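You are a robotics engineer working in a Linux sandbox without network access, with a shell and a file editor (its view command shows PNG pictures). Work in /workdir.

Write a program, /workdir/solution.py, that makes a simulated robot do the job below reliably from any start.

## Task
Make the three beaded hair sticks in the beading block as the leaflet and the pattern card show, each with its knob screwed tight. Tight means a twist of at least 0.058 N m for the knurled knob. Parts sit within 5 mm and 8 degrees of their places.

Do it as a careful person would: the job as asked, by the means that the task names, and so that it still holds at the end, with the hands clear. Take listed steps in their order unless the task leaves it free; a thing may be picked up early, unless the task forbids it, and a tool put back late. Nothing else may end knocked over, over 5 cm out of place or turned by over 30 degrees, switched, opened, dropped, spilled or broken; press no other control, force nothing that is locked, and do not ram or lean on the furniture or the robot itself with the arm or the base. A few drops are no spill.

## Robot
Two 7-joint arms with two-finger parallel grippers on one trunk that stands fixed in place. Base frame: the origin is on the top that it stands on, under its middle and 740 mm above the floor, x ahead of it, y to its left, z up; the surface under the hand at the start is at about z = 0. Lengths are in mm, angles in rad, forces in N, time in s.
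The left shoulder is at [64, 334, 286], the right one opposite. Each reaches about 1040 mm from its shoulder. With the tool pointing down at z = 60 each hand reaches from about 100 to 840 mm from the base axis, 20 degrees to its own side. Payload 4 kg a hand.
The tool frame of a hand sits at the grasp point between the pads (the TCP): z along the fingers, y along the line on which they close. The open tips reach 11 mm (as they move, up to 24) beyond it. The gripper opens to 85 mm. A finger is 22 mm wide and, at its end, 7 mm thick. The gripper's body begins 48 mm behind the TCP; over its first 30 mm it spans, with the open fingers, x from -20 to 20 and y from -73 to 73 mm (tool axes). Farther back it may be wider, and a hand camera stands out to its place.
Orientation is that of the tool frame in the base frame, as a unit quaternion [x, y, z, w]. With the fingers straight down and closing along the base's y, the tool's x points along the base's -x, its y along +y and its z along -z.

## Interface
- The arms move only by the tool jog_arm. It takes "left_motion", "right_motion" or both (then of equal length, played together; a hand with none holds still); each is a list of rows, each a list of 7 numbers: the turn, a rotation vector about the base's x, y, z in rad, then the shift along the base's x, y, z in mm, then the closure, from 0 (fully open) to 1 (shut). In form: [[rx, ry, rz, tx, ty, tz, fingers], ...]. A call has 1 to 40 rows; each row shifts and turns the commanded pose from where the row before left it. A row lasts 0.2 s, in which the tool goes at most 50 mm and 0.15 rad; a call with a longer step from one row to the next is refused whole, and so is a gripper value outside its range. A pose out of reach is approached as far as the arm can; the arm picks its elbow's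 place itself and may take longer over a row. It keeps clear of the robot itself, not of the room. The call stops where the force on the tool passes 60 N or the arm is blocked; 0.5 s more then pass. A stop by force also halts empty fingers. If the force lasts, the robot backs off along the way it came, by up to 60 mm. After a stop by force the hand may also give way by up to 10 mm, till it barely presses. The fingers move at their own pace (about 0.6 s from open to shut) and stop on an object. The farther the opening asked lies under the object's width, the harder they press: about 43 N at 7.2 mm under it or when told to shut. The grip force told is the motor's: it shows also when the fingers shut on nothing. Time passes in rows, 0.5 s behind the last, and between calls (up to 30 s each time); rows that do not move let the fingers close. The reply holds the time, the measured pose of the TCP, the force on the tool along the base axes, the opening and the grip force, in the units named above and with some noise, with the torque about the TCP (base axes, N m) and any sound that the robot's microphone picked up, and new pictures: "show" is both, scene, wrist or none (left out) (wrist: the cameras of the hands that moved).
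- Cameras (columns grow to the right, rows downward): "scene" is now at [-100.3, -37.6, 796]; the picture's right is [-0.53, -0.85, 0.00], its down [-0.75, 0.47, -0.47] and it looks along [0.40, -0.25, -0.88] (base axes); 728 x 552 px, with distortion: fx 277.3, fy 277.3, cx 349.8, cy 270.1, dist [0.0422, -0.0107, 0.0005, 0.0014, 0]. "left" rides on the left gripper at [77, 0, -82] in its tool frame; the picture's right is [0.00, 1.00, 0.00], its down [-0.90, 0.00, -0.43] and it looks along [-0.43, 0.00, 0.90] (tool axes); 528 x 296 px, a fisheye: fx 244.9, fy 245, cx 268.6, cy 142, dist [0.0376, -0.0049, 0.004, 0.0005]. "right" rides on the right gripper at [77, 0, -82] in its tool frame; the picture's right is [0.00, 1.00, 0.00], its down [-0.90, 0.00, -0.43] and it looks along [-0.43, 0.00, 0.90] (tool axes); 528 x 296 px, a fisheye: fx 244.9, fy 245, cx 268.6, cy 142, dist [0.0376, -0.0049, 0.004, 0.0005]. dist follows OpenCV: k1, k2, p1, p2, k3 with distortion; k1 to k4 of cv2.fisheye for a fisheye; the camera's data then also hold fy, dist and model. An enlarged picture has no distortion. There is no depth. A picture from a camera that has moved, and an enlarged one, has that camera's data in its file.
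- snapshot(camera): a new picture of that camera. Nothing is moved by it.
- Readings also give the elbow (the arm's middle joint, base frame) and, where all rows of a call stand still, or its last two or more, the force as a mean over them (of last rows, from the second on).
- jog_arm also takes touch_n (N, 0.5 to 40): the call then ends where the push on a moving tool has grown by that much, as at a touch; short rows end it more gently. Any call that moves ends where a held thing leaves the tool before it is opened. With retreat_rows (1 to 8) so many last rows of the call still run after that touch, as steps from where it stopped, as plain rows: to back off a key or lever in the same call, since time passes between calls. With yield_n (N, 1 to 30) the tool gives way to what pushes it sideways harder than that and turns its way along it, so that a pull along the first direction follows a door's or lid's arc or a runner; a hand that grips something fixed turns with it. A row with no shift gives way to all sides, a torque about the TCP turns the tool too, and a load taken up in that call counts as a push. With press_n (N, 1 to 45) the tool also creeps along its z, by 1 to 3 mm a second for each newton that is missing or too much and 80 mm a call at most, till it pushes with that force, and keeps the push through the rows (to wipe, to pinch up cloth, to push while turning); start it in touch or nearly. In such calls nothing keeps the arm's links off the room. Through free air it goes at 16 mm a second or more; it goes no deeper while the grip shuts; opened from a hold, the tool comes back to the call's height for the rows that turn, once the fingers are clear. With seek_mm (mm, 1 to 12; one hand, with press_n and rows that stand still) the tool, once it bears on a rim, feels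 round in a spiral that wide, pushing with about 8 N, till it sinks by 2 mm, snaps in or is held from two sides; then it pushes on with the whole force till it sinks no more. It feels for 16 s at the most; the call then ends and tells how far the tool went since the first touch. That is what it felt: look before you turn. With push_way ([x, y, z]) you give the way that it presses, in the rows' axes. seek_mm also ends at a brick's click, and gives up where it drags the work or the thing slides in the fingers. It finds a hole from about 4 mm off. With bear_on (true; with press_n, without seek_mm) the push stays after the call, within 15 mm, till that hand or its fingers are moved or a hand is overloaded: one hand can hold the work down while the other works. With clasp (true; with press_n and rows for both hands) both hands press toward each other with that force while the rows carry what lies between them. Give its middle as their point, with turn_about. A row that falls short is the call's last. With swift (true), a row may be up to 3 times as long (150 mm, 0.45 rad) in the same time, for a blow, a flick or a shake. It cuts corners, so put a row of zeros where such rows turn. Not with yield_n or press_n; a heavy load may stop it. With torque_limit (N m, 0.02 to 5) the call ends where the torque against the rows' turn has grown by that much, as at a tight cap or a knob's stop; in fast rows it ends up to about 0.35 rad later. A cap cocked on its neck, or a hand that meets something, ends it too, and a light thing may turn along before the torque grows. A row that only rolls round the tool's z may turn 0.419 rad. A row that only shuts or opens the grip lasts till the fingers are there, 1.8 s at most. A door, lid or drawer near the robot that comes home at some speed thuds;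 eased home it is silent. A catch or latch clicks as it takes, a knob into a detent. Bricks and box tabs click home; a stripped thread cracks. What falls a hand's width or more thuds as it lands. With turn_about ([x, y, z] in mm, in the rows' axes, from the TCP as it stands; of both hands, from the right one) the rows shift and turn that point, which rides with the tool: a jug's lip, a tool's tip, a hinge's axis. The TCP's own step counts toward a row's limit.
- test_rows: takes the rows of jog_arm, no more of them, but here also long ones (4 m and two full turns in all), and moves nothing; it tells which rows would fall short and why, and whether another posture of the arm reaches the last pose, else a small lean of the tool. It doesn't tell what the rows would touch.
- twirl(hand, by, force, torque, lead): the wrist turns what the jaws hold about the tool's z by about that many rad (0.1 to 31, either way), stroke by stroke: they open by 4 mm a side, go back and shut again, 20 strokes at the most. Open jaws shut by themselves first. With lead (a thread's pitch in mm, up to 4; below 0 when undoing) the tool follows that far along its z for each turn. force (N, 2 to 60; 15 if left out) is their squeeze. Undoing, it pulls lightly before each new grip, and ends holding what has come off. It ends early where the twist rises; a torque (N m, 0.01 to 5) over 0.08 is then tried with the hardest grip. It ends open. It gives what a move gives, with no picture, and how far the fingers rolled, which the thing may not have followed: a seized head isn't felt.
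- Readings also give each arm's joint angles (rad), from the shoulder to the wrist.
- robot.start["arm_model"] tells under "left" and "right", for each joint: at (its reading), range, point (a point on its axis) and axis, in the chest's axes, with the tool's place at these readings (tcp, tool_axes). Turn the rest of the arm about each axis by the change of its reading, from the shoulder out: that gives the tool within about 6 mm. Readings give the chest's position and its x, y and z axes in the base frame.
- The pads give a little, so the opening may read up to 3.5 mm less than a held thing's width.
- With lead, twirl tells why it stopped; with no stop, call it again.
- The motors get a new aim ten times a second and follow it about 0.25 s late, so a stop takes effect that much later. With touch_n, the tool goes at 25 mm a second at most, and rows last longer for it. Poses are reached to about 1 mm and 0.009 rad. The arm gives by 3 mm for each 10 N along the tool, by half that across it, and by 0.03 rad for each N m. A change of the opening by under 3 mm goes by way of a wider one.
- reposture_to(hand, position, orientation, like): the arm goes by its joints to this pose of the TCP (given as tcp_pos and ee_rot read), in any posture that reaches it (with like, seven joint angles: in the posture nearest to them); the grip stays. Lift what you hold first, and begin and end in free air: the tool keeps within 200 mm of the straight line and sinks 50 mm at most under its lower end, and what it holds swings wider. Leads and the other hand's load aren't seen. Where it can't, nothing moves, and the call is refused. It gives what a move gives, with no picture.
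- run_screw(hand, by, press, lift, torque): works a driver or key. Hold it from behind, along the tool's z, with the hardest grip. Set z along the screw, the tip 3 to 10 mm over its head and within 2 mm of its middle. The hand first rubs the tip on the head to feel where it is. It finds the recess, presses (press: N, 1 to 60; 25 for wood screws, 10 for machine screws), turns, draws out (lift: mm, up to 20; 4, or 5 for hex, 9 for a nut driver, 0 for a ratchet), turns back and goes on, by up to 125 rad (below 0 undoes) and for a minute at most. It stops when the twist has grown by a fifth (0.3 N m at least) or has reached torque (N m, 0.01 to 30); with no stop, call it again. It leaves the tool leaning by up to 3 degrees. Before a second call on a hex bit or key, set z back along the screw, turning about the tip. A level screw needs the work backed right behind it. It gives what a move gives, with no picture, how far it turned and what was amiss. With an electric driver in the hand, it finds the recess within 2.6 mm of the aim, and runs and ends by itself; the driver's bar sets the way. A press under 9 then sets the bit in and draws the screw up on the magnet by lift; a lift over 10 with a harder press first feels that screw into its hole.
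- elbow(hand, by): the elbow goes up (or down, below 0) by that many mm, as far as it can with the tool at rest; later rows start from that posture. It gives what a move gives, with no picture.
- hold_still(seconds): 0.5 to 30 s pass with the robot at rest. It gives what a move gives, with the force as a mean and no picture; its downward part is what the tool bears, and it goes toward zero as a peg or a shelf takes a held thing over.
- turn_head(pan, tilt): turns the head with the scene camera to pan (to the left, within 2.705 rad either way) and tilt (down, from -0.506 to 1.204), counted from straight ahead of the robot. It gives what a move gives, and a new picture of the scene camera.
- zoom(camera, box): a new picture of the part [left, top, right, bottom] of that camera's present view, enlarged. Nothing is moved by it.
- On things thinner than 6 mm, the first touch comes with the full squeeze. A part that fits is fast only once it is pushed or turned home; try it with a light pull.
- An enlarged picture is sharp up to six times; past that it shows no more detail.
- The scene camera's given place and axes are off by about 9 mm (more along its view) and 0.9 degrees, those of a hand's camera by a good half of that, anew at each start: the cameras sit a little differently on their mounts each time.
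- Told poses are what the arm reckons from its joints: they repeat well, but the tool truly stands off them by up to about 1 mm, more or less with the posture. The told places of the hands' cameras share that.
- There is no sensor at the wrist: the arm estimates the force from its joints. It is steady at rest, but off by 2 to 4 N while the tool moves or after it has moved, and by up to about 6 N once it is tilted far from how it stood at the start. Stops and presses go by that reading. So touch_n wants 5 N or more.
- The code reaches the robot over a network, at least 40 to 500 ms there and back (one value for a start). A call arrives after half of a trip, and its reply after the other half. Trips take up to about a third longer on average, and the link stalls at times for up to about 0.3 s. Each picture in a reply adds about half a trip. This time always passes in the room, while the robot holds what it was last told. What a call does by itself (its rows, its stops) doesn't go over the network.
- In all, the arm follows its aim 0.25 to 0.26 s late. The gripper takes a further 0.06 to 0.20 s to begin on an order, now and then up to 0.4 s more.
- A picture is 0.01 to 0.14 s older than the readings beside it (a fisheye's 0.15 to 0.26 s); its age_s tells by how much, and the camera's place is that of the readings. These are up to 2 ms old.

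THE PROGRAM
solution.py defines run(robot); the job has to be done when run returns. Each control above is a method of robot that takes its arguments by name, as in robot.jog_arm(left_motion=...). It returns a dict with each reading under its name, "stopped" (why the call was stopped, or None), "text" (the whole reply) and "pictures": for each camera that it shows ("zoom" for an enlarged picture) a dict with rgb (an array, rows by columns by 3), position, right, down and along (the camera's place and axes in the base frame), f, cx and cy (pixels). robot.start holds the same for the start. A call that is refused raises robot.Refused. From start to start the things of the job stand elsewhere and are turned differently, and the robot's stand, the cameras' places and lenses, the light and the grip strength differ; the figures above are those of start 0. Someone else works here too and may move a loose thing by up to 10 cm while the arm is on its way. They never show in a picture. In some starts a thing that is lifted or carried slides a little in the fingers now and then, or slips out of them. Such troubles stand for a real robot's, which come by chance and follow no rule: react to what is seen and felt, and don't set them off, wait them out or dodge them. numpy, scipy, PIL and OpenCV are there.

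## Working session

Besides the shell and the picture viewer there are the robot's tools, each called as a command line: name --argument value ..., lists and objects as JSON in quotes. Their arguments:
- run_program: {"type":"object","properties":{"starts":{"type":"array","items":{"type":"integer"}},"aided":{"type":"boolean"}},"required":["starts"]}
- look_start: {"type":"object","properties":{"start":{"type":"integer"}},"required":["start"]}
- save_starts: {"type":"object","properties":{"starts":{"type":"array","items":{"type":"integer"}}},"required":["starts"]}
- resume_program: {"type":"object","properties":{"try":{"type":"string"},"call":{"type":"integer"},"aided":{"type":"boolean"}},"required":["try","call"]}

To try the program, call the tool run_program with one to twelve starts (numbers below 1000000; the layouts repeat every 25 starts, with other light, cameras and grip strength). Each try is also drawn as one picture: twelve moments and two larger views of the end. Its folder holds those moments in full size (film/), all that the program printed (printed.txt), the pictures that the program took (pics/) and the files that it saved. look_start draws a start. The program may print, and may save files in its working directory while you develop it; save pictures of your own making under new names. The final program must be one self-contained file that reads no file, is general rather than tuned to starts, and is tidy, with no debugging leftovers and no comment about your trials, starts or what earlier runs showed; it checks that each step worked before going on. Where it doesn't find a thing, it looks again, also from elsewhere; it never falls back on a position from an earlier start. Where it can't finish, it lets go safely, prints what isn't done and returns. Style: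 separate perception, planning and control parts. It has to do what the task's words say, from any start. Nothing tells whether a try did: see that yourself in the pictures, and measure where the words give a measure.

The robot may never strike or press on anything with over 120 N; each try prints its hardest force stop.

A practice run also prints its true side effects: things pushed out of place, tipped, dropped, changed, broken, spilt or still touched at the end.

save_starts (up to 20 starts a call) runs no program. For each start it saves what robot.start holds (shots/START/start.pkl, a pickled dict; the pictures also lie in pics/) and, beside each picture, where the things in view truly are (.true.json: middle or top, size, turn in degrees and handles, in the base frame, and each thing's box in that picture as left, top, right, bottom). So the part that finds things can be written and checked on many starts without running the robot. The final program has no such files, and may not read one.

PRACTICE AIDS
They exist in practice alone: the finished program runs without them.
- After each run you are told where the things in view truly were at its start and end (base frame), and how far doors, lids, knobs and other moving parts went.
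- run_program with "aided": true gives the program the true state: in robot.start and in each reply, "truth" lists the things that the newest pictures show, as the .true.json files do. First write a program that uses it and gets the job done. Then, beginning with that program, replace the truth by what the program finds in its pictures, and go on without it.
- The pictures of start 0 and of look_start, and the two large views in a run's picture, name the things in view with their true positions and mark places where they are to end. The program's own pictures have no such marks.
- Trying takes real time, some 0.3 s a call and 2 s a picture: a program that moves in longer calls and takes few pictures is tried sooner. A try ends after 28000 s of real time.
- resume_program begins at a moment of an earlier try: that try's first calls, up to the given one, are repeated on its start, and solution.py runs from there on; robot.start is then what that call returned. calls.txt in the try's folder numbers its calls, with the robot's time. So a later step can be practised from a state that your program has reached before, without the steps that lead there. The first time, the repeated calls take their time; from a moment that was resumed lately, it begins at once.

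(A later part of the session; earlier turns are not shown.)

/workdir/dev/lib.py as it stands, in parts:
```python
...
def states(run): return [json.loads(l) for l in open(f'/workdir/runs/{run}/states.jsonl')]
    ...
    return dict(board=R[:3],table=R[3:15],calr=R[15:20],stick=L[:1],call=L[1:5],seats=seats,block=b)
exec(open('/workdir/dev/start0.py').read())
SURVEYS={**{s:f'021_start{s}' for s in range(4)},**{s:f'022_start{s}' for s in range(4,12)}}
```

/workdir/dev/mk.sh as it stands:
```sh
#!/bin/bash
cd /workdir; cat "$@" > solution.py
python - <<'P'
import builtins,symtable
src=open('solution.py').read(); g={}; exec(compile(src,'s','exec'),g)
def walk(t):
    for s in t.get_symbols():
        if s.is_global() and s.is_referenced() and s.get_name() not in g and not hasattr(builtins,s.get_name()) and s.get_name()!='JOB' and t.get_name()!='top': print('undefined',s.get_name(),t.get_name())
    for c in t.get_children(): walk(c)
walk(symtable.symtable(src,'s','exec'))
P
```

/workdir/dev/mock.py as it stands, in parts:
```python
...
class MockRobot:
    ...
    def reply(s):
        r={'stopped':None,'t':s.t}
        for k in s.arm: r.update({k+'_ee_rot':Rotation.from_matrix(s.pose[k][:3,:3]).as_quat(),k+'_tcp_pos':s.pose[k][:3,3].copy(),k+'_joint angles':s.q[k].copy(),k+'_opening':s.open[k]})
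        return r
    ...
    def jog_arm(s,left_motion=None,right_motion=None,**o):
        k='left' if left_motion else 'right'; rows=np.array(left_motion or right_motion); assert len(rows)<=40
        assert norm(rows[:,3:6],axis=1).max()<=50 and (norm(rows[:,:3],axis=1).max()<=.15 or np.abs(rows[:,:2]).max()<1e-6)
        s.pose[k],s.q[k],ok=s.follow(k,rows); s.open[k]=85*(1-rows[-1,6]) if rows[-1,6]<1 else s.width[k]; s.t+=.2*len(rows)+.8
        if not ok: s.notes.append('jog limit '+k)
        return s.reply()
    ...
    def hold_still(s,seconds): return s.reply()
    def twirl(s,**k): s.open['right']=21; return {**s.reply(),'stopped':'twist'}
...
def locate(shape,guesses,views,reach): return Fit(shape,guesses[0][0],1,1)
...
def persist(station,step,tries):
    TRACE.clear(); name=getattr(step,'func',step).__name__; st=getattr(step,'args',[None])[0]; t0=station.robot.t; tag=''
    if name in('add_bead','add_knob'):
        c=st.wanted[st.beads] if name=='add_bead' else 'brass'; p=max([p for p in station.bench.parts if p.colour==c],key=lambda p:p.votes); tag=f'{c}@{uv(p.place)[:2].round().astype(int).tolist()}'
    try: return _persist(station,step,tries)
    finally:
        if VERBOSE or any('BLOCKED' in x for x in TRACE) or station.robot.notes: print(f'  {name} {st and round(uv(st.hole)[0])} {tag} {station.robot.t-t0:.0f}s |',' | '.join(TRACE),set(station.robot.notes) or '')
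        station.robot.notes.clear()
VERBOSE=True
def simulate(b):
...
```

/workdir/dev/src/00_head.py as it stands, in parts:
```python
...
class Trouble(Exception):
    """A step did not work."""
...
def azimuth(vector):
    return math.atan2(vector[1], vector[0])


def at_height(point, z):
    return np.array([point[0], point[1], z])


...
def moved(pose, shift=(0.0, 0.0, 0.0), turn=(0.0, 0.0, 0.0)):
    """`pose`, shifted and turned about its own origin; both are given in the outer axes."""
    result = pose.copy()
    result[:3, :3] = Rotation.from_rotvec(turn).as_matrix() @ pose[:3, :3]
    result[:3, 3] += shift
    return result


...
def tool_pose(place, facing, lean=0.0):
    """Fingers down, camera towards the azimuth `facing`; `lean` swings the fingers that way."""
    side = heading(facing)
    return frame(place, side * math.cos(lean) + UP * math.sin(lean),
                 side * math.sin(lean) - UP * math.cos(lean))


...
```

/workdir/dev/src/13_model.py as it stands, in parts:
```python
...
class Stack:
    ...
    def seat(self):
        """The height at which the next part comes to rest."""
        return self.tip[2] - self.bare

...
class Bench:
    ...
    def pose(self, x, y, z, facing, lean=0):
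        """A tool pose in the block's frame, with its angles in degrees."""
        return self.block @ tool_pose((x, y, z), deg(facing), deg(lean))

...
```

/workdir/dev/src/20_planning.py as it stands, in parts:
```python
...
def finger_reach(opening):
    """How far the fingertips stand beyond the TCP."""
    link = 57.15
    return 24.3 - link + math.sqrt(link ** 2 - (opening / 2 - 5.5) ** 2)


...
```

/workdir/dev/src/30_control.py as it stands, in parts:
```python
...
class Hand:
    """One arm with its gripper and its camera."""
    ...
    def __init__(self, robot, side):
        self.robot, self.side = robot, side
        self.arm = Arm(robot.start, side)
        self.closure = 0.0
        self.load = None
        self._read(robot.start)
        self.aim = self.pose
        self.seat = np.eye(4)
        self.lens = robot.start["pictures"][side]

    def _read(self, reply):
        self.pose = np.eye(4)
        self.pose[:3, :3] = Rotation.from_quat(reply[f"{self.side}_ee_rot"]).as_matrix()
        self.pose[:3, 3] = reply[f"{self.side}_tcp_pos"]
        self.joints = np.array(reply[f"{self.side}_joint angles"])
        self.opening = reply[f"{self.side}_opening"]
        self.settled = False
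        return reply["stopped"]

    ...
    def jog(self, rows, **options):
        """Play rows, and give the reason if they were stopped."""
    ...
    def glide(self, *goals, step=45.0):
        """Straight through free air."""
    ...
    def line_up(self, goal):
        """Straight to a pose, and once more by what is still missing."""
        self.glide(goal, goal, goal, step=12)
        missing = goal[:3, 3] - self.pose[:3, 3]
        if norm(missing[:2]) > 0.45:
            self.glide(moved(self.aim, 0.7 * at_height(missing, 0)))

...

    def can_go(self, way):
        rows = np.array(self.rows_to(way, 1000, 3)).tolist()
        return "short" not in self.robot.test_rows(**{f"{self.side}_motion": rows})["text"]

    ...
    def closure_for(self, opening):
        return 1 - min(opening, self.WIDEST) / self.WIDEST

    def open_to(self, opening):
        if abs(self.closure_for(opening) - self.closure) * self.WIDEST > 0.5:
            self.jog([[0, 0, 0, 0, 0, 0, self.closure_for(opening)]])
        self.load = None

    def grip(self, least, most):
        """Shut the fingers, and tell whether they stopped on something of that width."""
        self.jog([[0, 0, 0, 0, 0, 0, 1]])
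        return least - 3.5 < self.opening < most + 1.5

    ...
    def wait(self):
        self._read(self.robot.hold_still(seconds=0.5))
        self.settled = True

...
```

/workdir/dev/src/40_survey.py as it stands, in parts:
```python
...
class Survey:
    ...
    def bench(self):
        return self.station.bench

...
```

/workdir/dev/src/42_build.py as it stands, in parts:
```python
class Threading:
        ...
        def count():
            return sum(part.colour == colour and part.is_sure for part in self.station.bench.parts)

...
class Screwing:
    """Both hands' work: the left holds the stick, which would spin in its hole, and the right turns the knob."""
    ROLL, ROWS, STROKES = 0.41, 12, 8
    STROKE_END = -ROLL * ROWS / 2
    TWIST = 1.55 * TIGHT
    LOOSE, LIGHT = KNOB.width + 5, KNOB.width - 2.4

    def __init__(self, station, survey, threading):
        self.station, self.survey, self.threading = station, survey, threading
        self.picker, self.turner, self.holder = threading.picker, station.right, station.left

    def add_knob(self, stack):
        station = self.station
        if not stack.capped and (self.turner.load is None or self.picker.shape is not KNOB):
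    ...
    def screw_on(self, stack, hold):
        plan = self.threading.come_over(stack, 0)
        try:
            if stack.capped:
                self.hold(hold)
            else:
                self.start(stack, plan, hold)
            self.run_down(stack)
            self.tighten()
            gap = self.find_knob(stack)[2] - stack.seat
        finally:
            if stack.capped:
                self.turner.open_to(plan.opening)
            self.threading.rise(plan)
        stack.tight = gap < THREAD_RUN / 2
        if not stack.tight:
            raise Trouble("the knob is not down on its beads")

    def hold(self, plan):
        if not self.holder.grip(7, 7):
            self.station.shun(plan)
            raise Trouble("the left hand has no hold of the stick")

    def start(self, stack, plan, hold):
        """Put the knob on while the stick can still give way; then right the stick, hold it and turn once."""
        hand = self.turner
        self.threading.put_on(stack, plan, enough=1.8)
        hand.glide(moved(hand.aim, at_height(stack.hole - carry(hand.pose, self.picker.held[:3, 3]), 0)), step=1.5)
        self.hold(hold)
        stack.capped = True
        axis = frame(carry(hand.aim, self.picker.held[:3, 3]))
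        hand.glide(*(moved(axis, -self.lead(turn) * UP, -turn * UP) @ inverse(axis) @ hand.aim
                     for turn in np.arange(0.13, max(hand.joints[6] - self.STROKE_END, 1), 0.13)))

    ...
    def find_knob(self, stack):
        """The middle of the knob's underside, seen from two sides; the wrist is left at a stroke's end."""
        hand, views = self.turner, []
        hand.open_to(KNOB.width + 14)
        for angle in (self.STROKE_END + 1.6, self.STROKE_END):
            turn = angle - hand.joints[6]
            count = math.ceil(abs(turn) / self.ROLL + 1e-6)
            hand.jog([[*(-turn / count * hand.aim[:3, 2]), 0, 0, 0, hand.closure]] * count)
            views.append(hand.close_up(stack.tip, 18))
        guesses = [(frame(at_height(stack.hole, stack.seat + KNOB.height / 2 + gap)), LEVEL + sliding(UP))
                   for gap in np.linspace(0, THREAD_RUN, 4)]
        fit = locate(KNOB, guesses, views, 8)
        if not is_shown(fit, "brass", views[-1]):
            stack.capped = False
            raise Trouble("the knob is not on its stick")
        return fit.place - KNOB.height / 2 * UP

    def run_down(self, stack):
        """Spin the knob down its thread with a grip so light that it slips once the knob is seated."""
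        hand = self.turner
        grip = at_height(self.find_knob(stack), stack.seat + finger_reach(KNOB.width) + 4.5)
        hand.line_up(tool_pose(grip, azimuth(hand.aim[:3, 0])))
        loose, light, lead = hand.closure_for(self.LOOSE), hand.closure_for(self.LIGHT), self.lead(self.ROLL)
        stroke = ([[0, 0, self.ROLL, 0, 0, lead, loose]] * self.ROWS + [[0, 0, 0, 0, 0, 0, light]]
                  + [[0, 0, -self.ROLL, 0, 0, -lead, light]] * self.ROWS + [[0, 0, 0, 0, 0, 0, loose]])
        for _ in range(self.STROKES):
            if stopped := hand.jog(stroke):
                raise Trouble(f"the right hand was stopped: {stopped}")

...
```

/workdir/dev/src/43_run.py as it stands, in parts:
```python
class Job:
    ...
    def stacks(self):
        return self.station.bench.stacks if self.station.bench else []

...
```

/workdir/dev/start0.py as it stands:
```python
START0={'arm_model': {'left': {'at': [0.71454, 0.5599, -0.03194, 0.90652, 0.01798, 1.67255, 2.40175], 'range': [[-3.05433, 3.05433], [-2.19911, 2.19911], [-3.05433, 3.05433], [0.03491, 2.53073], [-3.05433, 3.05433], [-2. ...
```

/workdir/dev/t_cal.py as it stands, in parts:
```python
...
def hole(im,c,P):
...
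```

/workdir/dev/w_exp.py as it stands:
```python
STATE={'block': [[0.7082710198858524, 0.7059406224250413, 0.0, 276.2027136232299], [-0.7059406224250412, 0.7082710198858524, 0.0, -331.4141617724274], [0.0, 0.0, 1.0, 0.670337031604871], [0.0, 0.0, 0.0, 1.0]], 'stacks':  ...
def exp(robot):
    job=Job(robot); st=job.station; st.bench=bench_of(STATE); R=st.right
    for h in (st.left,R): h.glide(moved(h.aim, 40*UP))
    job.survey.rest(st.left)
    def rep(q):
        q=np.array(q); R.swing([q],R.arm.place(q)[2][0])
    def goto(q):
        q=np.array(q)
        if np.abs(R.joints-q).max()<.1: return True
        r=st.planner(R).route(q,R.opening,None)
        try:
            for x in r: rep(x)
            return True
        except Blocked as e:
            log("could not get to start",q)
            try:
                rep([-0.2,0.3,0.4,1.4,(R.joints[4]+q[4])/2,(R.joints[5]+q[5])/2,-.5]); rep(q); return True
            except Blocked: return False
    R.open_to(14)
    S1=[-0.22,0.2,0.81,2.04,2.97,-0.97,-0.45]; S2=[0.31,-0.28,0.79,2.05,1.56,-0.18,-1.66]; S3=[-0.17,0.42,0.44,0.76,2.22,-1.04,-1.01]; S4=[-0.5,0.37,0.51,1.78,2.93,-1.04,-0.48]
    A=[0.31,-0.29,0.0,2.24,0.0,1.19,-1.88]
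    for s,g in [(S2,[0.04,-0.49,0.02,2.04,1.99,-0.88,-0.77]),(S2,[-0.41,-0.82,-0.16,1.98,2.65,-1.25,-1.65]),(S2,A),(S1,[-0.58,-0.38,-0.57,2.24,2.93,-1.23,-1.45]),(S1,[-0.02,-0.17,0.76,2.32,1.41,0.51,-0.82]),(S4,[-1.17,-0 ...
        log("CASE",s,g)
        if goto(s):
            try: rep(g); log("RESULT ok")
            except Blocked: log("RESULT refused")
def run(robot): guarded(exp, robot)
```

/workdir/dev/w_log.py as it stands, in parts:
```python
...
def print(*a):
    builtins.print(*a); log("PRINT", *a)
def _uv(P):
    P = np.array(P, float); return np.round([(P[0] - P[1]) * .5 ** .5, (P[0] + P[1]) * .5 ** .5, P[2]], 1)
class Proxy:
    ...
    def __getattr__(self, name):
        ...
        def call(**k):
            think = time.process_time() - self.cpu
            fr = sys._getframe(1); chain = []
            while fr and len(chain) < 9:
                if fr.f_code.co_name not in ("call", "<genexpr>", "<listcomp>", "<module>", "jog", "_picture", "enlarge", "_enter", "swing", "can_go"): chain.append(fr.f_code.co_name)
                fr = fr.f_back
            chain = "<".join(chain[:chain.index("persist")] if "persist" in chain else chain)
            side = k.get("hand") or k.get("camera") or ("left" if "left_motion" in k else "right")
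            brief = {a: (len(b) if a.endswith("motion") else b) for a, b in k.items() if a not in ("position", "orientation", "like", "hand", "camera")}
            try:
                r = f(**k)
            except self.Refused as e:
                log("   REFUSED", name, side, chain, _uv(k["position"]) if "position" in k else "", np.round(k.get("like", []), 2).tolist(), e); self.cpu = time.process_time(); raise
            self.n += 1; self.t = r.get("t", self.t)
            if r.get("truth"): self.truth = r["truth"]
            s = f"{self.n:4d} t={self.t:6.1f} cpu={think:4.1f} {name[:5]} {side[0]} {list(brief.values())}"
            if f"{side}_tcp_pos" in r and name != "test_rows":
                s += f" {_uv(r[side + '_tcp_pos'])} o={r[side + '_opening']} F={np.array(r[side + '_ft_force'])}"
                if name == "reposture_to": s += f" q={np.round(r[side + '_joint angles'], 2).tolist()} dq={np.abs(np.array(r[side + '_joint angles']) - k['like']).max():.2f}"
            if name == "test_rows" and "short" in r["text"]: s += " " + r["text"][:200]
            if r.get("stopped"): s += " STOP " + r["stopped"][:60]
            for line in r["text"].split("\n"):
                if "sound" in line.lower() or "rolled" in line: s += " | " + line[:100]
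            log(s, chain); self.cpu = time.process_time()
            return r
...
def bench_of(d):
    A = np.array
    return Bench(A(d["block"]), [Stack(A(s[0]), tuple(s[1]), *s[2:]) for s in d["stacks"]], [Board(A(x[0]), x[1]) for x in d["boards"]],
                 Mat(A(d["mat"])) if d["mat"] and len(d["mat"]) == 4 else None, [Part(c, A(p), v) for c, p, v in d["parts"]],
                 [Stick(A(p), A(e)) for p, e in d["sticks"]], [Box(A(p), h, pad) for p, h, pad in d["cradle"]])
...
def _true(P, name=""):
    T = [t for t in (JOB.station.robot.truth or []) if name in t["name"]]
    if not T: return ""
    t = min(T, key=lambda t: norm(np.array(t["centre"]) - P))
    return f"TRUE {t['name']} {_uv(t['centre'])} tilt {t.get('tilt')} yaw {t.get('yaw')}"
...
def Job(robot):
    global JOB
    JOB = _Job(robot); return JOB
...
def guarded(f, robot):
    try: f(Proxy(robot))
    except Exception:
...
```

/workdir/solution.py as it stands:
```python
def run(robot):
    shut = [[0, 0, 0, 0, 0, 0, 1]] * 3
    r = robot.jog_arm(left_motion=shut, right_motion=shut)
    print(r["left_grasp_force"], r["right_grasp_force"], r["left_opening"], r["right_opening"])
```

```bash
cd /workdir; python - <<'E'
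import json
S=[json.loads(l) for l in open('/workdir/runs/026_start9/states.jsonl')][-1]
s0=open('dev/start0.py').read()
open('dev/w_exp.py','w').write('\nSTATE='+repr(S)+'\n'+s0+'''
def exp(robot):
    start=dict(START0); start.update({k:v for k,v in robot.start.items() if k!="pictures"})
    start["pictures"]={s:robot.snapshot(camera=s)["pictures"][s] for s in("left","right")}
    robot.start=start
    job=Job(robot); st=job.station; st.bench=bench_of(STATE); L,R=st.left,st.right
    L.seat[:],R.seat[:]=np.array(STATE["seats"]); L.closure=1; R.closure=R.closure_for(19); stack=st.bench.stacks[0]; sc=job.screwing
    def status(tag):
        r=robot.hold_still(seconds=1); print(tag,"LF",r["left_ft_force"],"LM",r["left_moment"],"grip",r["left_grasp_force"],r["left_opening"],"pos",_uv(r["left_tcp_pos"]))
    def centre():
        k=sc.find_knob(stack); print("knob",_uv(k),"gap",round(k[2]-stack.seat,1),_true(stack.hole,"stick"))
        return at_height(k,stack.seat+finger_reach(14)+4.5)
    def ladder(grip,asks):
        for t in asks:
            R.line_up(tool_pose(grip,azimuth(R.aim[:3,0])))
            r=robot.twirl(hand="right",by=1.8,force=60,torque=t,lead=.7); R._read(r); R.aim=R.pose; R.closure=R.closure_for(R.opening)
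            print(t,r["stopped"],[l for l in r["text"].split("\\n") if "rolled" in l],_true(stack.hole,"stick")[-22:])
            if not r["stopped"]: return t
    status("start"); g=centre()
    t=ladder(g,[.05,.06,.066,.072,.078,.09])
    home=L.aim
    for push in(2.5,4):
        L.glide(moved(home,push*home[:3,1]),step=1); status(f"push {push}"); g=centre()
        t=ladder(g,[x for x in(.05,.06,.072,.08,.09,.1,.115,.13) if x>=(t or .1)-1e-6])
    L.glide(home,step=1); status("back")
def run(robot): guarded(exp, robot)
''')
E
head -c 300 dev/start0.py; dev/mk.sh dev/src/*.py dev/w_log.py dev/w_exp.py
nohup python dev/mock.py q 0 1 2 3 4 5 > dev/mock_a.txt 2>&1 &
cd /workdir; sed 's/^LYING=0/LYING=.4/' dev/mock.py > dev/mock_l.py; nohup python dev/mock_l.py q 0 1 2 3 4 5 6 7 8 9 10 11 > dev/mock_b.txt 2>&1 &
```

```text
START0={'arm_model': {'left': {'at': [0.71454, 0.5599, -0.03194, 0.90652, 0.01798, 1.67255, 2.40175], 'range': [[-3.05433, 3.05433], [-2.19911, 2.19911], [-3.05433, 3.05433], [0.03491, 2.53073], [-3.05433, 3.05433], [-2.04204, 2.04204], [-3.05433, 3.05433]], 'point': [[60.0, 330.0, -128.3], [63.5, 3
```

resume_program --try "026_start9" --call 562 --aided true

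```text
start 9: the program ran to its end; ended at 1058 s after 44 calls; force stops 0; side effects: sticks stick is still touched; picture: runs/028_start9/film.png
truly, at the start (base frame, mm): hair stick middle [29.0, -210.0, 20.0], turned 45.0 degrees; cube bead middle [219.0, -347.0, 7.0], turned 125.0 degrees; disc bead middle [277.0, -479.0, 5.0], turned -53.0 degrees; barrel bead middle [473.0, -780.0, 7.0], turned 153.0 degrees; hexagon bead middle [701.0, -556.0, 6.0], turned -84.0 degrees; hair stick middle [63.0, -176.0, 20.0], turned 45.0 degrees; barrel bead middle [181.0, -321.0, 7.0], turned -121.0 degrees; hexagon bead middle [415.0, -329.0, 6.0], turned 117.0 degrees; cube bead middle [644.0, -698.0, 7.0], turned 124.0 degrees; disc bead middle [602.0, -540.0, 5.0], turned -64.0 degrees; hair stick middle [97.0, -142.0, 20.0], turned 45.0 degrees; disc bead middle [503.0, -464.0, 5.0], turned 0.0 degrees; cube bead middle [470.0, -388.0, 7.0], turned -95.0 degrees; hexagon bead middle [621.0, -597.0, 6.0], turned 18.0 degrees; barrel bead middle [354.0, -441.0, 7.0], turned -14.0 degrees; knurled knob middle [443.0, -543.0, 16.0], turned -110.0 degrees
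truly, at the end (base frame, mm): hair stick middle [274.0, -332.0, 89.0], turned -21.0 degrees; cube bead middle [223.0, -279.0, 124.0], turned 175.0 degrees; hexagon bead middle [223.0, -278.0, 160.0], turned -45.0 degrees; hair stick middle [327.0, -387.0, 89.0], turned -30.0 degrees; hair stick middle [223.0, -279.0, 89.0], turned -11.0 degrees; disc bead middle [223.0, -278.0, 135.0], turned 55.0 degrees; barrel bead middle [223.0, -278.0, 147.0], turned 79.0 degrees; knurled knob middle [223.0, -278.0, 173.0], turned 45.0 degrees; knurled knob middle [230.0, -482.0, 8.0], turned 51.0 degrees; leaflet middle [239.0, -19.0, 133.0], turned -45.0 degrees; pattern card middle [596.0, -266.0, 133.0], turned -63.0 degrees
start LF [-1.0, -2.3, -0.3] LM [0.41, 0.04, 0.05] grip 21.1 7.2 pos [349.5 -36.8  84.7]
knob [354.3 -38.7 166.7] gap 0.7 TRUE hair stick [355.  -39.6  89. ] tilt 0 yaw -51.0
0.05 the twist at the wrist rose to the torque asked for ['fingers rolled: 0.035'] 89. ] tilt 0 yaw -50.0
0.06 the twist at the wrist rose to the torque asked for ['fingers rolled: 0.489'] 89. ] tilt 0 yaw -62.0
0.066 None ['fingers rolled: 1.798'] 9. ] tilt 0 yaw -147.0
push 2.5 LF [-4.2, -1.4, -0.7] LM [0.05, 0.04, 0.05] grip 20.4 7.2 pos [350.1 -36.7  84.7]
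knob [354.4 -37.6 167. ] gap 1.0 TRUE hair stick [354.3 -38.9  89. ] tilt 1 yaw -147.0
0.072 the twist at the wrist rose to the torque asked for ['fingers rolled: 1.344'] 89. ] tilt 1 yaw 146.0
0.08 None ['fingers rolled: 1.798']  89. ] tilt 1 yaw 63.0
push 4 LF [-6.1, -2.3, -1.0] LM [0.23, 0.1, 0.23] grip 20.9 7.2 pos [349.9 -36.   84.9]
knob [354.8 -37.5 167. ] gap 1.0 TRUE hair stick [355.7 -38.9  89. ] tilt 1 yaw 62.0
0.08 None ['fingers rolled: 1.798'] 89. ] tilt 1 yaw -11.0
back LF [-6.3, -0.1, -0.2] LM [0.37, 0.13, 0.23] grip 20.7 7.2 pos [349.3 -36.5  84.9]
```

```bash
cd /workdir; cat dev/mock_a.txt dev/mock_b.txt | cut -c1-250; python - <<'E'
s=open('dev/w_exp.py').read()
a=s.index('    status("start")'); b=s.index('def run(robot)')
s=s[:a]+'''    home=L.aim; status("start")
    L.open_to(24); up=5.0
    x=home[:3,0]; z=home[:3,2]; print("lean",math.degrees(math.atan2(home[2,0],-home[2,2])))
    for up in (11,13,15,17,19):
        L.open_to(24); L.line_up(moved(home,up*UP)); L.grip(7,7); status(f"up {up}")
    L.open_to(24); L.line_up(moved(home,14*UP)); L.grip(7,7); status("collar"); g=centre()
    ladder(g,[.072,.08,.09,.1,.115])
    L.open_to(24); L.line_up(home); L.grip(7,7); status("shaft")
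    r=robot.jog_arm(left_motion=[[0,0,0,0,0,0,1]]*10,press_n=15,push_way=home[:3,1].tolist(),bear_on=True); print(r["stopped"],r["t"]); L._read(r); status("pressed"); g=centre()
    ladder(g,[.072,.08,.09,.1,.115]); status("after")
    L.open_to(28); status("open")
'''+s[b:]
open('dev/w_exp.py','w').write(s)
E
dev/mk.sh dev/src/*.py dev/w_log.py dev/w_exp.py
```

```text
== layout 0
   sim 990 cpu 59
== layout 1
   sim 895 cpu 45
== layout 2
   sim 1041 cpu 74
== layout 3
   sim 951 cpu 62
== layout 4
   sim 1011 cpu 71
== layout 5
   sim 916 cpu 54
== layout 0
   sim 1232 cpu 69
== layout 1
   sim 1080 cpu 61
== layout 2
   sim 1138 cpu 80
== layout 3
   sim 1054 cpu 65
== layout 4
   sim 1304 cpu 84
== layout 5
   sim 1196 cpu 73
== layout 6
   sim 1131 cpu 70
== layout 7
   sim 1211 cpu 64
== layout 8
   sim 1043 cpu 64
== layout 9
   sim 1104 cpu 63
== layout 10
   sim 1162 cpu 57
== layout 11
   sim 1175 cpu 70
```

resume_program --try "026_start9" --call 562 --aided true

```text
start 9: the program ran to its end; ended at 1091 s after 66 calls; force stops 0; side effects: sticks stick is still touched; picture: runs/029_start9/film.png
truly, at the start (base frame, mm): hair stick middle [29.0, -210.0, 20.0], turned 45.0 degrees; cube bead middle [219.0, -347.0, 7.0], turned 125.0 degrees; disc bead middle [277.0, -479.0, 5.0], turned -53.0 degrees; barrel bead middle [473.0, -780.0, 7.0], turned 153.0 degrees; hexagon bead middle [701.0, -556.0, 6.0], turned -84.0 degrees; hair stick middle [63.0, -176.0, 20.0], turned 45.0 degrees; barrel bead middle [181.0, -321.0, 7.0], turned -121.0 degrees; hexagon bead middle [415.0, -329.0, 6.0], turned 117.0 degrees; cube bead middle [644.0, -698.0, 7.0], turned 124.0 degrees; disc bead middle [602.0, -540.0, 5.0],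 turned -64.0 degrees; hair stick middle [97.0, -142.0, 20.0], turned 45.0 degrees; disc bead middle [503.0, -464.0, 5.0], turned 0.0 degrees; cube bead middle [470.0, -388.0, 7.0], turned -95.0 degrees; hexagon bead middle [621.0, -597.0, 6.0], turned 18.0 degrees; barrel bead middle [354.0, -441.0, 7.0], turned -14.0 degrees; knurled knob middle [443.0, -543.0, 16.0], turned -110.0 degrees
truly, at the end (base frame, mm): hair stick middle [274.0, -332.0, 89.0], turned -21.0 degrees; cube bead middle [228.0, -279.0, 124.0], turned -114.0 degrees; hexagon bead middle [230.0, -279.0, 160.0], turned 28.0 degrees; hair stick middle [327.0, -387.0, 89.0], turned -30.0 degrees; hair stick middle [226.0, -279.0, 89.0], turned 61.0 degrees; disc bead middle [229.0, -279.0, 135.0], turned 126.0 degrees; barrel bead middle [230.0, -279.0, 147.0], turned 151.0 degrees; knurled knob middle [231.0, -279.0, 173.0], turned 106.0 degrees; knurled knob middle [230.0, -482.0, 8.0], turned 51.0 degrees; leaflet middle [239.0, -19.0, 133.0], turned -45.0 degrees; pattern card middle [596.0, -266.0, 133.0], turned -63.0 degrees
start LF [-1.0, -2.3, -0.3] LM [0.41, 0.04, 0.05] grip 20.3 7.2 pos [349.5 -36.8  84.7]
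lean -47.98253623824831
up 11 LF [-2.4, -1.9, -0.8] LM [0.05, 0.02, 0.09] grip 20.7 7.6 pos [349.5 -37.   96.1]
up 13 LF [-3.3, 0.9, -0.5] LM [0.28, -0.1, 0.08] grip 21.2 7.6 pos [348.5 -37.1  97.9]
up 15 LF [-2.4, 1.0, 0.0] LM [0.36, -0.07, 0.01] grip 20.4 7.2 pos [348.4 -37.5  99.9]
up 17 LF [-3.2, 0.0, -1.3] LM [0.16, 0.12, 0.05] grip 20.6 11.5 pos [349.  -37.1 102.2]
up 19 LF [-2.7, -1.0, -0.7] LM [0.18, 0.06, 0.12] grip 20.6 11.5 pos [349.  -36.3 104.3]
collar LF [-3.0, 1.3, -0.8] LM [0.25, 0.03, -0.09] grip 20.3 7.2 pos [348.8 -37.3  98.9]
knob [361.4 -44.  168.4] gap 2.4 TRUE hair stick [357.8 -41.   90. ] tilt 3 yaw -61.0
0.072 the twist at the wrist rose to the torque asked for ['fingers rolled: 0.489'] 90. ] tilt 3 yaw -65.0
0.08 the twist at the wrist rose to the torque asked for ['fingers rolled: 0.035'] 90. ] tilt 3 yaw -72.0
0.09 None ['fingers rolled: 1.798'] 1. ] tilt 3 yaw -158.0
shaft LF [-2.2, 0.6, 0.8] LM [0.21, -0.04, 0.09] grip 20.9 7.2 pos [349.6 -36.6  85.3]
None 998.8
pressed LF [-14.5, -6.4, -0.1] LM [-0.09, 0.48, 0.1] grip 21.4 7.2 pos [350.1 -34.7  85.7]
knob [360.8 -37.3 166.8] gap 0.8 TRUE hair stick [357.1 -38.9  89. ] tilt 3 yaw -153.0
0.072 the twist at the wrist rose to the torque asked for ['fingers rolled: 0.314'] 9. ] tilt 2 yaw -157.0
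0.08 the twist at the wrist rose to the torque asked for ['fingers rolled: 0.384'] 89. ] tilt 2 yaw 172.0
0.09 the twist at the wrist rose to the torque asked for ['fingers rolled: 0.977'] 89. ] tilt 3 yaw 143.0
0.1 None ['fingers rolled: 1.798']  89. ] tilt 3 yaw 58.0
after LF [-15.6, -0.1, 0.6] LM [0.29, 0.37, 0.12] grip 20.5 7.6 pos [347.9 -33.2  85.7]
open LF [-6.2, 0.4, 0.7] LM [0.25, -0.03, 0.32] grip 1.2 29.2 pos [355.  -25.7  85. ]
```

```bash
cd /workdir; python - <<'E'
def sub(f,a,b,n=1):
    s=open(f).read(); assert s.count(a)>=1,(f,a); open(f,'w').write(s.replace(a,b,n))
f='dev/src/30_control.py'
sub(f,'''        self.load = None
        self._read(robot.start)
''','''        self.load = None
        self.strain = np.zeros(3)
        self._read(robot.start)
''')
sub(f,'''        self.settled = False
        return''','''        self.force, self.squeeze = np.array(reply[f"{self.side}_ft_force"]), reply[f"{self.side}_grasp_force"]
        self.settled = False
        return''')
sub(f,'''    def can_go(self, way):''','''    def bear(self, force):
        """Press what is held to the side, in small steps, until it resists with that much more force."""
        aim, way, still = self.aim, self.aim[:3, 1], [0, 0, 0, 0, 0, 0, self.closure]
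        self.wait()
        before = self.force
        while (before - self.force) @ way < force and norm(self.strain) < 20:
            self.strain = self.strain + 1.5 * way
            if self.jog([[0, 0, 0, *(1.5 * way), self.closure], still, still]):
                self.strain = np.zeros(3)
                raise Trouble(f"the {self.side} hand was stopped")
        self.aim = aim

    def ease(self):
        """Take back all that `bear` has pressed."""
        aim, back, self.strain = self.aim, -self.strain, np.zeros(3)
        if back.any() and not self.jog([[0, 0, 0, *(back / 6), self.closure]] * 6):
            self.aim = aim

    def can_go(self, way):''')
f='dev/src/42_build.py'
sub(f,'''    TWIST = 1.55 * TIGHT
''','''    TWIST = 1.3 * TIGHT
    # The twist in N m that the stick withstands for each newton of the grip, and of a push against its hole.
    GRIP_HOLD, HOLE_HOLD = 0.003, 0.002
''')
sub(f,'''        finally:
            self.holder.open_to(hold.opening)
''','''        finally:
            self.holder.ease()
            self.holder.open_to(hold.opening)
''')
sub(f,'''            self.run_down(stack)
            self.tighten()
''','''            self.brace()
            self.run_down(stack)
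            self.tighten(stack)
''')
sub(f,'''    def start(self, stack, plan, hold):''','''    def brace(self):
        """Where the grip alone is too weak, let the friction in the hole help it."""
        missing = 1.25 * self.TWIST - self.GRIP_HOLD * self.holder.squeeze
        if missing > 0:
            self.turner.open_to(KNOB.width + 14)
            self.holder.bear(min(missing / self.HOLE_HOLD, 20))

    def start(self, stack, plan, hold):''')
sub(f,'fit = locate(KNOB, guesses, views, 8)','fit = locate(KNOB, guesses, views, 10)')
s=open(f).read(); a=s.index('    def run_down')
s=s[:a]+'''    def centre_on_knob(self, stack):
        """Bring the open fingers round the knob, with their tips above the beads; give that pose."""
        hand = self.turner
        place = at_height(self.find_knob(stack), stack.seat + finger_reach(KNOB.width) + 4.5)
        hand.line_up(tool_pose(place, azimuth(hand.aim[:3, 0])))
        return place

    def run_down(self, stack):
        """Spin the knob down its thread with a grip so light that it slips once the knob is seated."""
        hand = self.turner
        self.centre_on_knob(stack)
        loose, light, lead = hand.closure_for(self.LOOSE), hand.closure_for(self.LIGHT), self.lead(self.ROLL)
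        stroke = ([[0, 0, self.ROLL, 0, 0, lead, loose]] * self.ROWS + [[0, 0, 0, 0, 0, 0, light]]
                  + [[0, 0, -self.ROLL, 0, 0, -lead, light]] * self.ROWS + [[0, 0, 0, 0, 0, 0, loose]])
        for _ in range(self.STROKES):
            if stopped := hand.jog(stroke):
                raise Trouble(f"the right hand was stopped: {stopped}")

    def withstands(self, by):
        """Turn the knob on with a firm grip, and tell whether it held out against the whole twist."""
        return "twist" in (self.turner.twirl(by=by, force=60, torque=self.TWIST, lead=THREAD_PITCH) or "")

    def tighten(self, stack):
        """Turn until the twist is reached, and try it once more.  If the stick turns along, brace it harder."""
        for more in (0, 0, 8, 6):
            if more:
                self.holder.bear(more)
                self.centre_on_knob(stack)
            if self.withstands(3.5) and self.withstands(1):
                return
        raise Trouble("the knob does not get tight")
'''
s=s.replace('''        """Bring the open fingers round the knob, with their tips above the beads; give that pose."""''','''        """Bring the open fingers round the knob, with their tips above the beads."""''').replace("azimuth(hand.aim[:3, 0])))\n        return place\n","azimuth(hand.aim[:3, 0])))\n")
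open(f,'w').write(s)
sub('dev/w_log.py','''o={r[side + '_opening']} F=''','''o={r[side + '_opening']} g={r[side + '_grasp_force']:.0f} F=''')
sub('dev/mock.py',"k+'_opening':s.open[k]}","k+'_opening':s.open[k],k+'_ft_force':np.zeros(3),k+'_grasp_force':25}")
E
python dev/mock.py q 1; dev/mk.sh dev/src/*.py dev/w_log.py
```

```text
== layout 1
   sim 959 cpu 49
```

```bash
cd /workdir; python - <<'E'
def sub(f,a,b,n=1):
    s=open(f).read(); assert s.count(a)>=1,(f,a); open(f,'w').write(s.replace(a,b,n))
f='dev/src/42_build.py'
sub(f,'''    def brace(self):
        """Where the grip alone is too weak, let the friction in the hole help it."""
        missing = 1.25 * self.TWIST - self.GRIP_HOLD * self.holder.squeeze
        if missing > 0:
            self.turner.open_to(KNOB.width + 14)
            self.holder.bear(min(missing / self.HOLE_HOLD, 20))
''','''    def brace(self, missing):
        """Where the grip holds too little twist, let the friction in the hole make up what is missing."""
        if missing > 0:
            self.turner.open_to(self.WIDE)
            self.holder.bear(min(missing / self.HOLE_HOLD, 20))
''')
sub(f,'self.brace()','self.brace(1.25 * self.TWIST - self.GRIP_HOLD * self.holder.squeeze)')
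sub(f,'hand.open_to(KNOB.width + 14)','hand.open_to(self.WIDE)')
sub(f,'LOOSE, LIGHT = KNOB.width + 5, KNOB.width - 2.4','WIDE, LOOSE, LIGHT = KNOB.width + 22, KNOB.width + 5, KNOB.width - 2.4')
sub(f,'''        for more in (0, 0, 8, 6):
            if more:
                self.holder.bear(more)
''','''        for missing in (0, 0, 0.016, 0.012):
            if missing:
                self.brace(missing)
''')
E
dev/mk.sh dev/src/*.py dev/w_log.py; nohup python dev/mock.py q 6 7 8 9 10 11 > dev/mock_a.txt 2>&1 &
```

```text
(no output)
```

run_program --starts '[0,2,9,12]' --aided true

```text
start 0: the program ran to its end; ended at 1806 s after 1020 calls; force stops 0; side effects: none; picture: runs/030_start0/film.png
truly, at the start (base frame, mm): hair stick middle [29.0, -210.0, 20.0], turned 45.0 degrees; cube bead middle [311.0, -245.0, 7.0], turned -130.0 degrees; disc bead middle [169.0, -393.0, 5.0], turned -77.0 degrees; barrel bead middle [288.0, -425.0, 7.0], turned -44.0 degrees; hexagon bead middle [364.0, -455.0, 8.0], turned -155.0 degrees; hair stick middle [63.0, -176.0, 20.0], turned 45.0 degrees; barrel bead middle [195.0, -552.0, 7.0], turned 27.0 degrees; hexagon bead middle [535.0, -750.0, 6.0], turned -71.0 degrees; cube bead middle [501.0, -459.0, 7.0], turned -56.0 degrees; disc bead middle [129.0, -284.0, 5.0], turned 165.0 degrees; hair stick middle [97.0, -142.0, 20.0], turned 45.0 degrees; disc bead middle [402.0, -446.0, 13.0], turned 44.0 degrees; cube bead middle [547.0, -474.0, 7.0], turned 110.0 degrees; hexagon bead middle [198.0, -482.0, 6.0], turned 57.0 degrees; barrel bead middle [630.0, -677.0, 7.0], turned -158.0 degrees; knurled knob middle [170.0, -514.0, 8.0], turned -144.0 degrees
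truly, at the end (base frame, mm): hair stick middle [275.0, -332.0, 89.0], turned -21.0 degrees; cube bead middle [275.0, -332.0, 150.0], turned -137.0 degrees; disc bead middle [227.0, -279.0, 135.0], turned -104.0 degrees; barrel bead middle [228.0, -279.0, 147.0], turned -1.0 degrees; hexagon bead middle [275.0, -332.0, 137.0], turned 163.0 degrees; hair stick middle [331.0, -385.0, 89.0], turned -40.0 degrees; barrel bead middle [275.0, -332.0, 124.0], turned 71.0 degrees; hexagon bead middle [228.0, -279.0, 160.0], turned -17.0 degrees; cube bead middle [227.0, -279.0, 124.0], turned -44.0 degrees; disc bead middle [275.0, -333.0, 161.0], turned -18.0 degrees; hair stick middle [225.0, -279.0, 89.0], turned -62.0 degrees; disc bead middle [332.0, -385.0, 121.0], turned 25.0 degrees; cube bead middle [333.0, -385.0, 133.0], turned 129.0 degrees; hexagon bead middle [332.0, -385.0, 146.0], turned 38.0 degrees; barrel bead middle [333.0, -385.0, 159.0], turned -136.0 degrees; knurled knob middle [275.0, -332.0, 173.0], turned -9.0 degrees
trying again: the knob is not on its stick
trying again: the brass part is not where it was
trying again: the left hand fell short
trying again: the brass part is not where it was
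stick 1 is done
stick 2 is done
stick 3 is done

start 2: the program ran to its end; ended at 885 s after 571 calls; force stops 0; side effects: none; picture: runs/030_start2/film.png
truly, at the start (base frame, mm): hair stick middle [29.0, -210.0, 20.0], turned 45.0 degrees; cube bead middle [494.0, -632.0, 15.0], turned 119.0 degrees; disc bead middle [559.0, -714.0, 5.0], turned -175.0 degrees; barrel bead middle [568.0, -457.0, 7.0], turned -116.0 degrees; hexagon bead middle [186.0, -333.0, 6.0], turned -53.0 degrees; hair stick middle [63.0, -176.0, 20.0], turned 45.0 degrees; barrel bead middle [301.0, -477.0, 7.0], turned 26.0 degrees; hexagon bead middle [330.0, -618.0, 6.0], turned -89.0 degrees; cube bead middle [268.0, -231.0, 7.0], turned -130.0 degrees; disc bead middle [235.0, -472.0, 5.0], turned -54.0 degrees; hair stick middle [97.0, -142.0, 20.0], turned 45.0 degrees; disc bead middle [461.0, -388.0, 5.0], turned 84.0 degrees; cube bead middle [283.0, -428.0, 7.0], turned 7.0 degrees; hexagon bead middle [164.0, -446.0, 6.0], turned 116.0 degrees; barrel bead middle [575.0, -503.0, 7.0], turned 179.0 degrees; knurled knob middle [472.0, -261.0, 8.0], turned 131.0 degrees
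truly, at the end (base frame, mm): hair stick middle [274.0, -333.0, 89.0], turned -19.0 degrees; cube bead middle [219.0, -282.0, 124.0], turned 136.0 degrees; disc bead middle [220.0, -282.0, 135.0], turned -112.0 degrees; barrel bead middle [568.0, -457.0, 7.0], turned -116.0 degrees; hexagon bead middle [115.0, -289.0, 6.0], turned -65.0 degrees; hair stick middle [332.0, -385.0, 89.0], turned -30.0 degrees; barrel bead middle [272.0, -333.0, 124.0], turned 29.0 degrees; hexagon bead middle [271.0, -333.0, 137.0], turned -15.0 degrees; cube bead middle [271.0, -334.0, 150.0], turned -135.0 degrees; disc bead middle [235.0, -472.0, 5.0], turned -54.0 degrees; hair stick middle [221.0, -280.0, 89.0], turned -61.0 degrees; disc bead middle [334.0, -385.0, 121.0], turned 100.0 degrees; cube bead middle [335.0, -385.0, 133.0], turned 46.0 degrees; hexagon bead middle [336.0, -385.0, 146.0], turned 106.0 degrees; barrel bead middle [219.0, -282.0, 147.0], turned -136.0 degrees; knurled knob middle [472.0, -261.0, 8.0], turned 131.0 degrees
trying again: the fingers did not shut on what they went for
trying again: the yellow part is not where it was
trying again: the left hand has no way to where it is needed
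trying again: the left hand has no way to where it is needed
trying again: the left hand has no way to where it is needed
trying again: the left hand has no way to where it is needed
trying again: the left hand has no way to where it is needed
giving up: the left hand has no way to where it is needed
stick 1 is not done: the yellow bead is not on, its knob is not tight
stick 2 is not done: the red bead is not on, its knob is not tight
stick 3 is not done: the pink bead is not on, its knob is not tight

start 9: the program ran to its end; ended at 1660 s after 850 calls; force stops 0; side effects: none; picture: runs/030_start9/film.png
truly, at the start (base frame, mm): hair stick middle [29.0, -210.0, 20.0], turned 45.0 degrees; cube bead middle [219.0, -347.0, 7.0], turned 125.0 degrees; disc bead middle [277.0, -479.0, 5.0], turned -53.0 degrees; barrel bead middle [473.0, -780.0, 7.0], turned 153.0 degrees; hexagon bead middle [701.0, -556.0, 6.0], turned -84.0 degrees; hair stick middle [63.0, -176.0, 20.0], turned 45.0 degrees; barrel bead middle [181.0, -321.0, 7.0], turned -121.0 degrees; hexagon bead middle [415.0, -329.0, 6.0], turned 117.0 degrees; cube bead middle [644.0, -698.0, 7.0], turned 124.0 degrees; disc bead middle [602.0, -540.0, 5.0], turned -64.0 degrees; hair stick middle [97.0, -142.0, 20.0], turned 45.0 degrees; disc bead middle [503.0, -464.0, 5.0], turned 0.0 degrees; cube bead middle [470.0, -388.0, 7.0], turned -95.0 degrees; hexagon bead middle [621.0, -597.0, 6.0], turned 18.0 degrees; barrel bead middle [354.0, -441.0, 7.0], turned -14.0 degrees; knurled knob middle [443.0, -543.0, 16.0], turned -110.0 degrees
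truly, at the end (base frame, mm): hair stick middle [274.0, -332.0, 89.0], turned -10.0 degrees; cube bead middle [221.0, -276.0, 124.0], turned 101.0 degrees; disc bead middle [326.0, -386.0, 121.0], turned -63.0 degrees; barrel bead middle [325.0, -387.0, 159.0], turned -160.0 degrees; hexagon bead middle [221.0, -276.0, 160.0], turned -115.0 degrees; hair stick middle [327.0, -386.0, 89.0], turned -27.0 degrees; barrel bead middle [273.0, -332.0, 124.0], turned -95.0 degrees; hexagon bead middle [272.0, -332.0, 137.0], turned 117.0 degrees; cube bead middle [272.0, -332.0, 150.0], turned 146.0 degrees; disc bead middle [272.0, -333.0, 161.0], turned -23.0 degrees; hair stick middle [222.0, -277.0, 89.0], turned -94.0 degrees; disc bead middle [221.0, -276.0, 135.0], turned -22.0 degrees; cube bead middle [326.0, -387.0, 133.0], turned -130.0 degrees; hexagon bead middle [325.0, -387.0, 146.0], turned 107.0 degrees; barrel bead middle [221.0, -276.0, 147.0], turned -8.0 degrees; knurled knob middle [324.0, -387.0, 173.0], turned -8.0 degrees
trying again: the fingers did not shut on what they went for
trying again: the teal part is not where it was
trying again: the knob is not down on its beads
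stick 1 is done
stick 2 is done
stick 3 is done

start 12: the program ran to its end; ended at 1535 s after 734 calls; force stops 0; side effects: none; picture: runs/030_start12/film.png
truly, at the start (base frame, mm): hair stick middle [29.0, -210.0, 20.0], turned 45.0 degrees; cube bead middle [300.0, -496.0, 7.0], turned -51.0 degrees; disc bead middle [402.0, -378.0, 5.0], turned 99.0 degrees; barrel bead middle [339.0, -691.0, 7.0], turned -118.0 degrees; hexagon bead middle [422.0, -773.0, 6.0], turned 169.0 degrees; hair stick middle [63.0, -176.0, 20.0], turned 45.0 degrees; barrel bead middle [256.0, -588.0, 7.0], turned 12.0 degrees; hexagon bead middle [468.0, -440.0, 6.0], turned -166.0 degrees; cube bead middle [192.0, -402.0, 7.0], turned -21.0 degrees; disc bead middle [394.0, -308.0, 5.0], turned -148.0 degrees; hair stick middle [97.0, -142.0, 20.0], turned 45.0 degrees; disc bead middle [605.0, -584.0, 5.0], turned -125.0 degrees; cube bead middle [646.0, -621.0, 7.0], turned 19.0 degrees; hexagon bead middle [302.0, -268.0, 6.0], turned 116.0 degrees; barrel bead middle [319.0, -534.0, 15.0], turned 29.0 degrees; knurled knob middle [672.0, -512.0, 8.0], turned -158.0 degrees
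truly, at the end (base frame, mm): hair stick middle [275.0, -334.0, 89.0], turned 2.0 degrees; cube bead middle [223.0, -282.0, 124.0], turned -24.0 degrees; disc bead middle [327.0, -389.0, 121.0], turned 80.0 degrees; barrel bead middle [223.0, -282.0, 147.0], turned -69.0 degrees; hexagon bead middle [222.0, -282.0, 160.0], turned -178.0 degrees; hair stick middle [328.0, -387.0, 89.0], turned -30.0 degrees; barrel bead middle [274.0, -335.0, 124.0], turned 110.0 degrees; hexagon bead middle [274.0, -335.0, 137.0], turned -114.0 degrees; cube bead middle [274.0, -335.0, 150.0], turned -23.0 degrees; disc bead middle [273.0, -336.0, 161.0], turned -129.0 degrees; hair stick middle [223.0, -281.0, 89.0], turned -38.0 degrees; disc bead middle [223.0, -282.0, 135.0], turned -82.0 degrees; cube bead middle [327.0, -389.0, 133.0], turned 56.0 degrees; hexagon bead middle [327.0, -389.0, 146.0], turned 56.0 degrees; barrel bead middle [326.0, -389.0, 159.0], turned 39.0 degrees; knurled knob middle [326.0, -390.0, 173.0], turned -46.0 degrees
trying again: the teal part is not where it was
stick 1 is done
stick 2 is done
stick 3 is done
```

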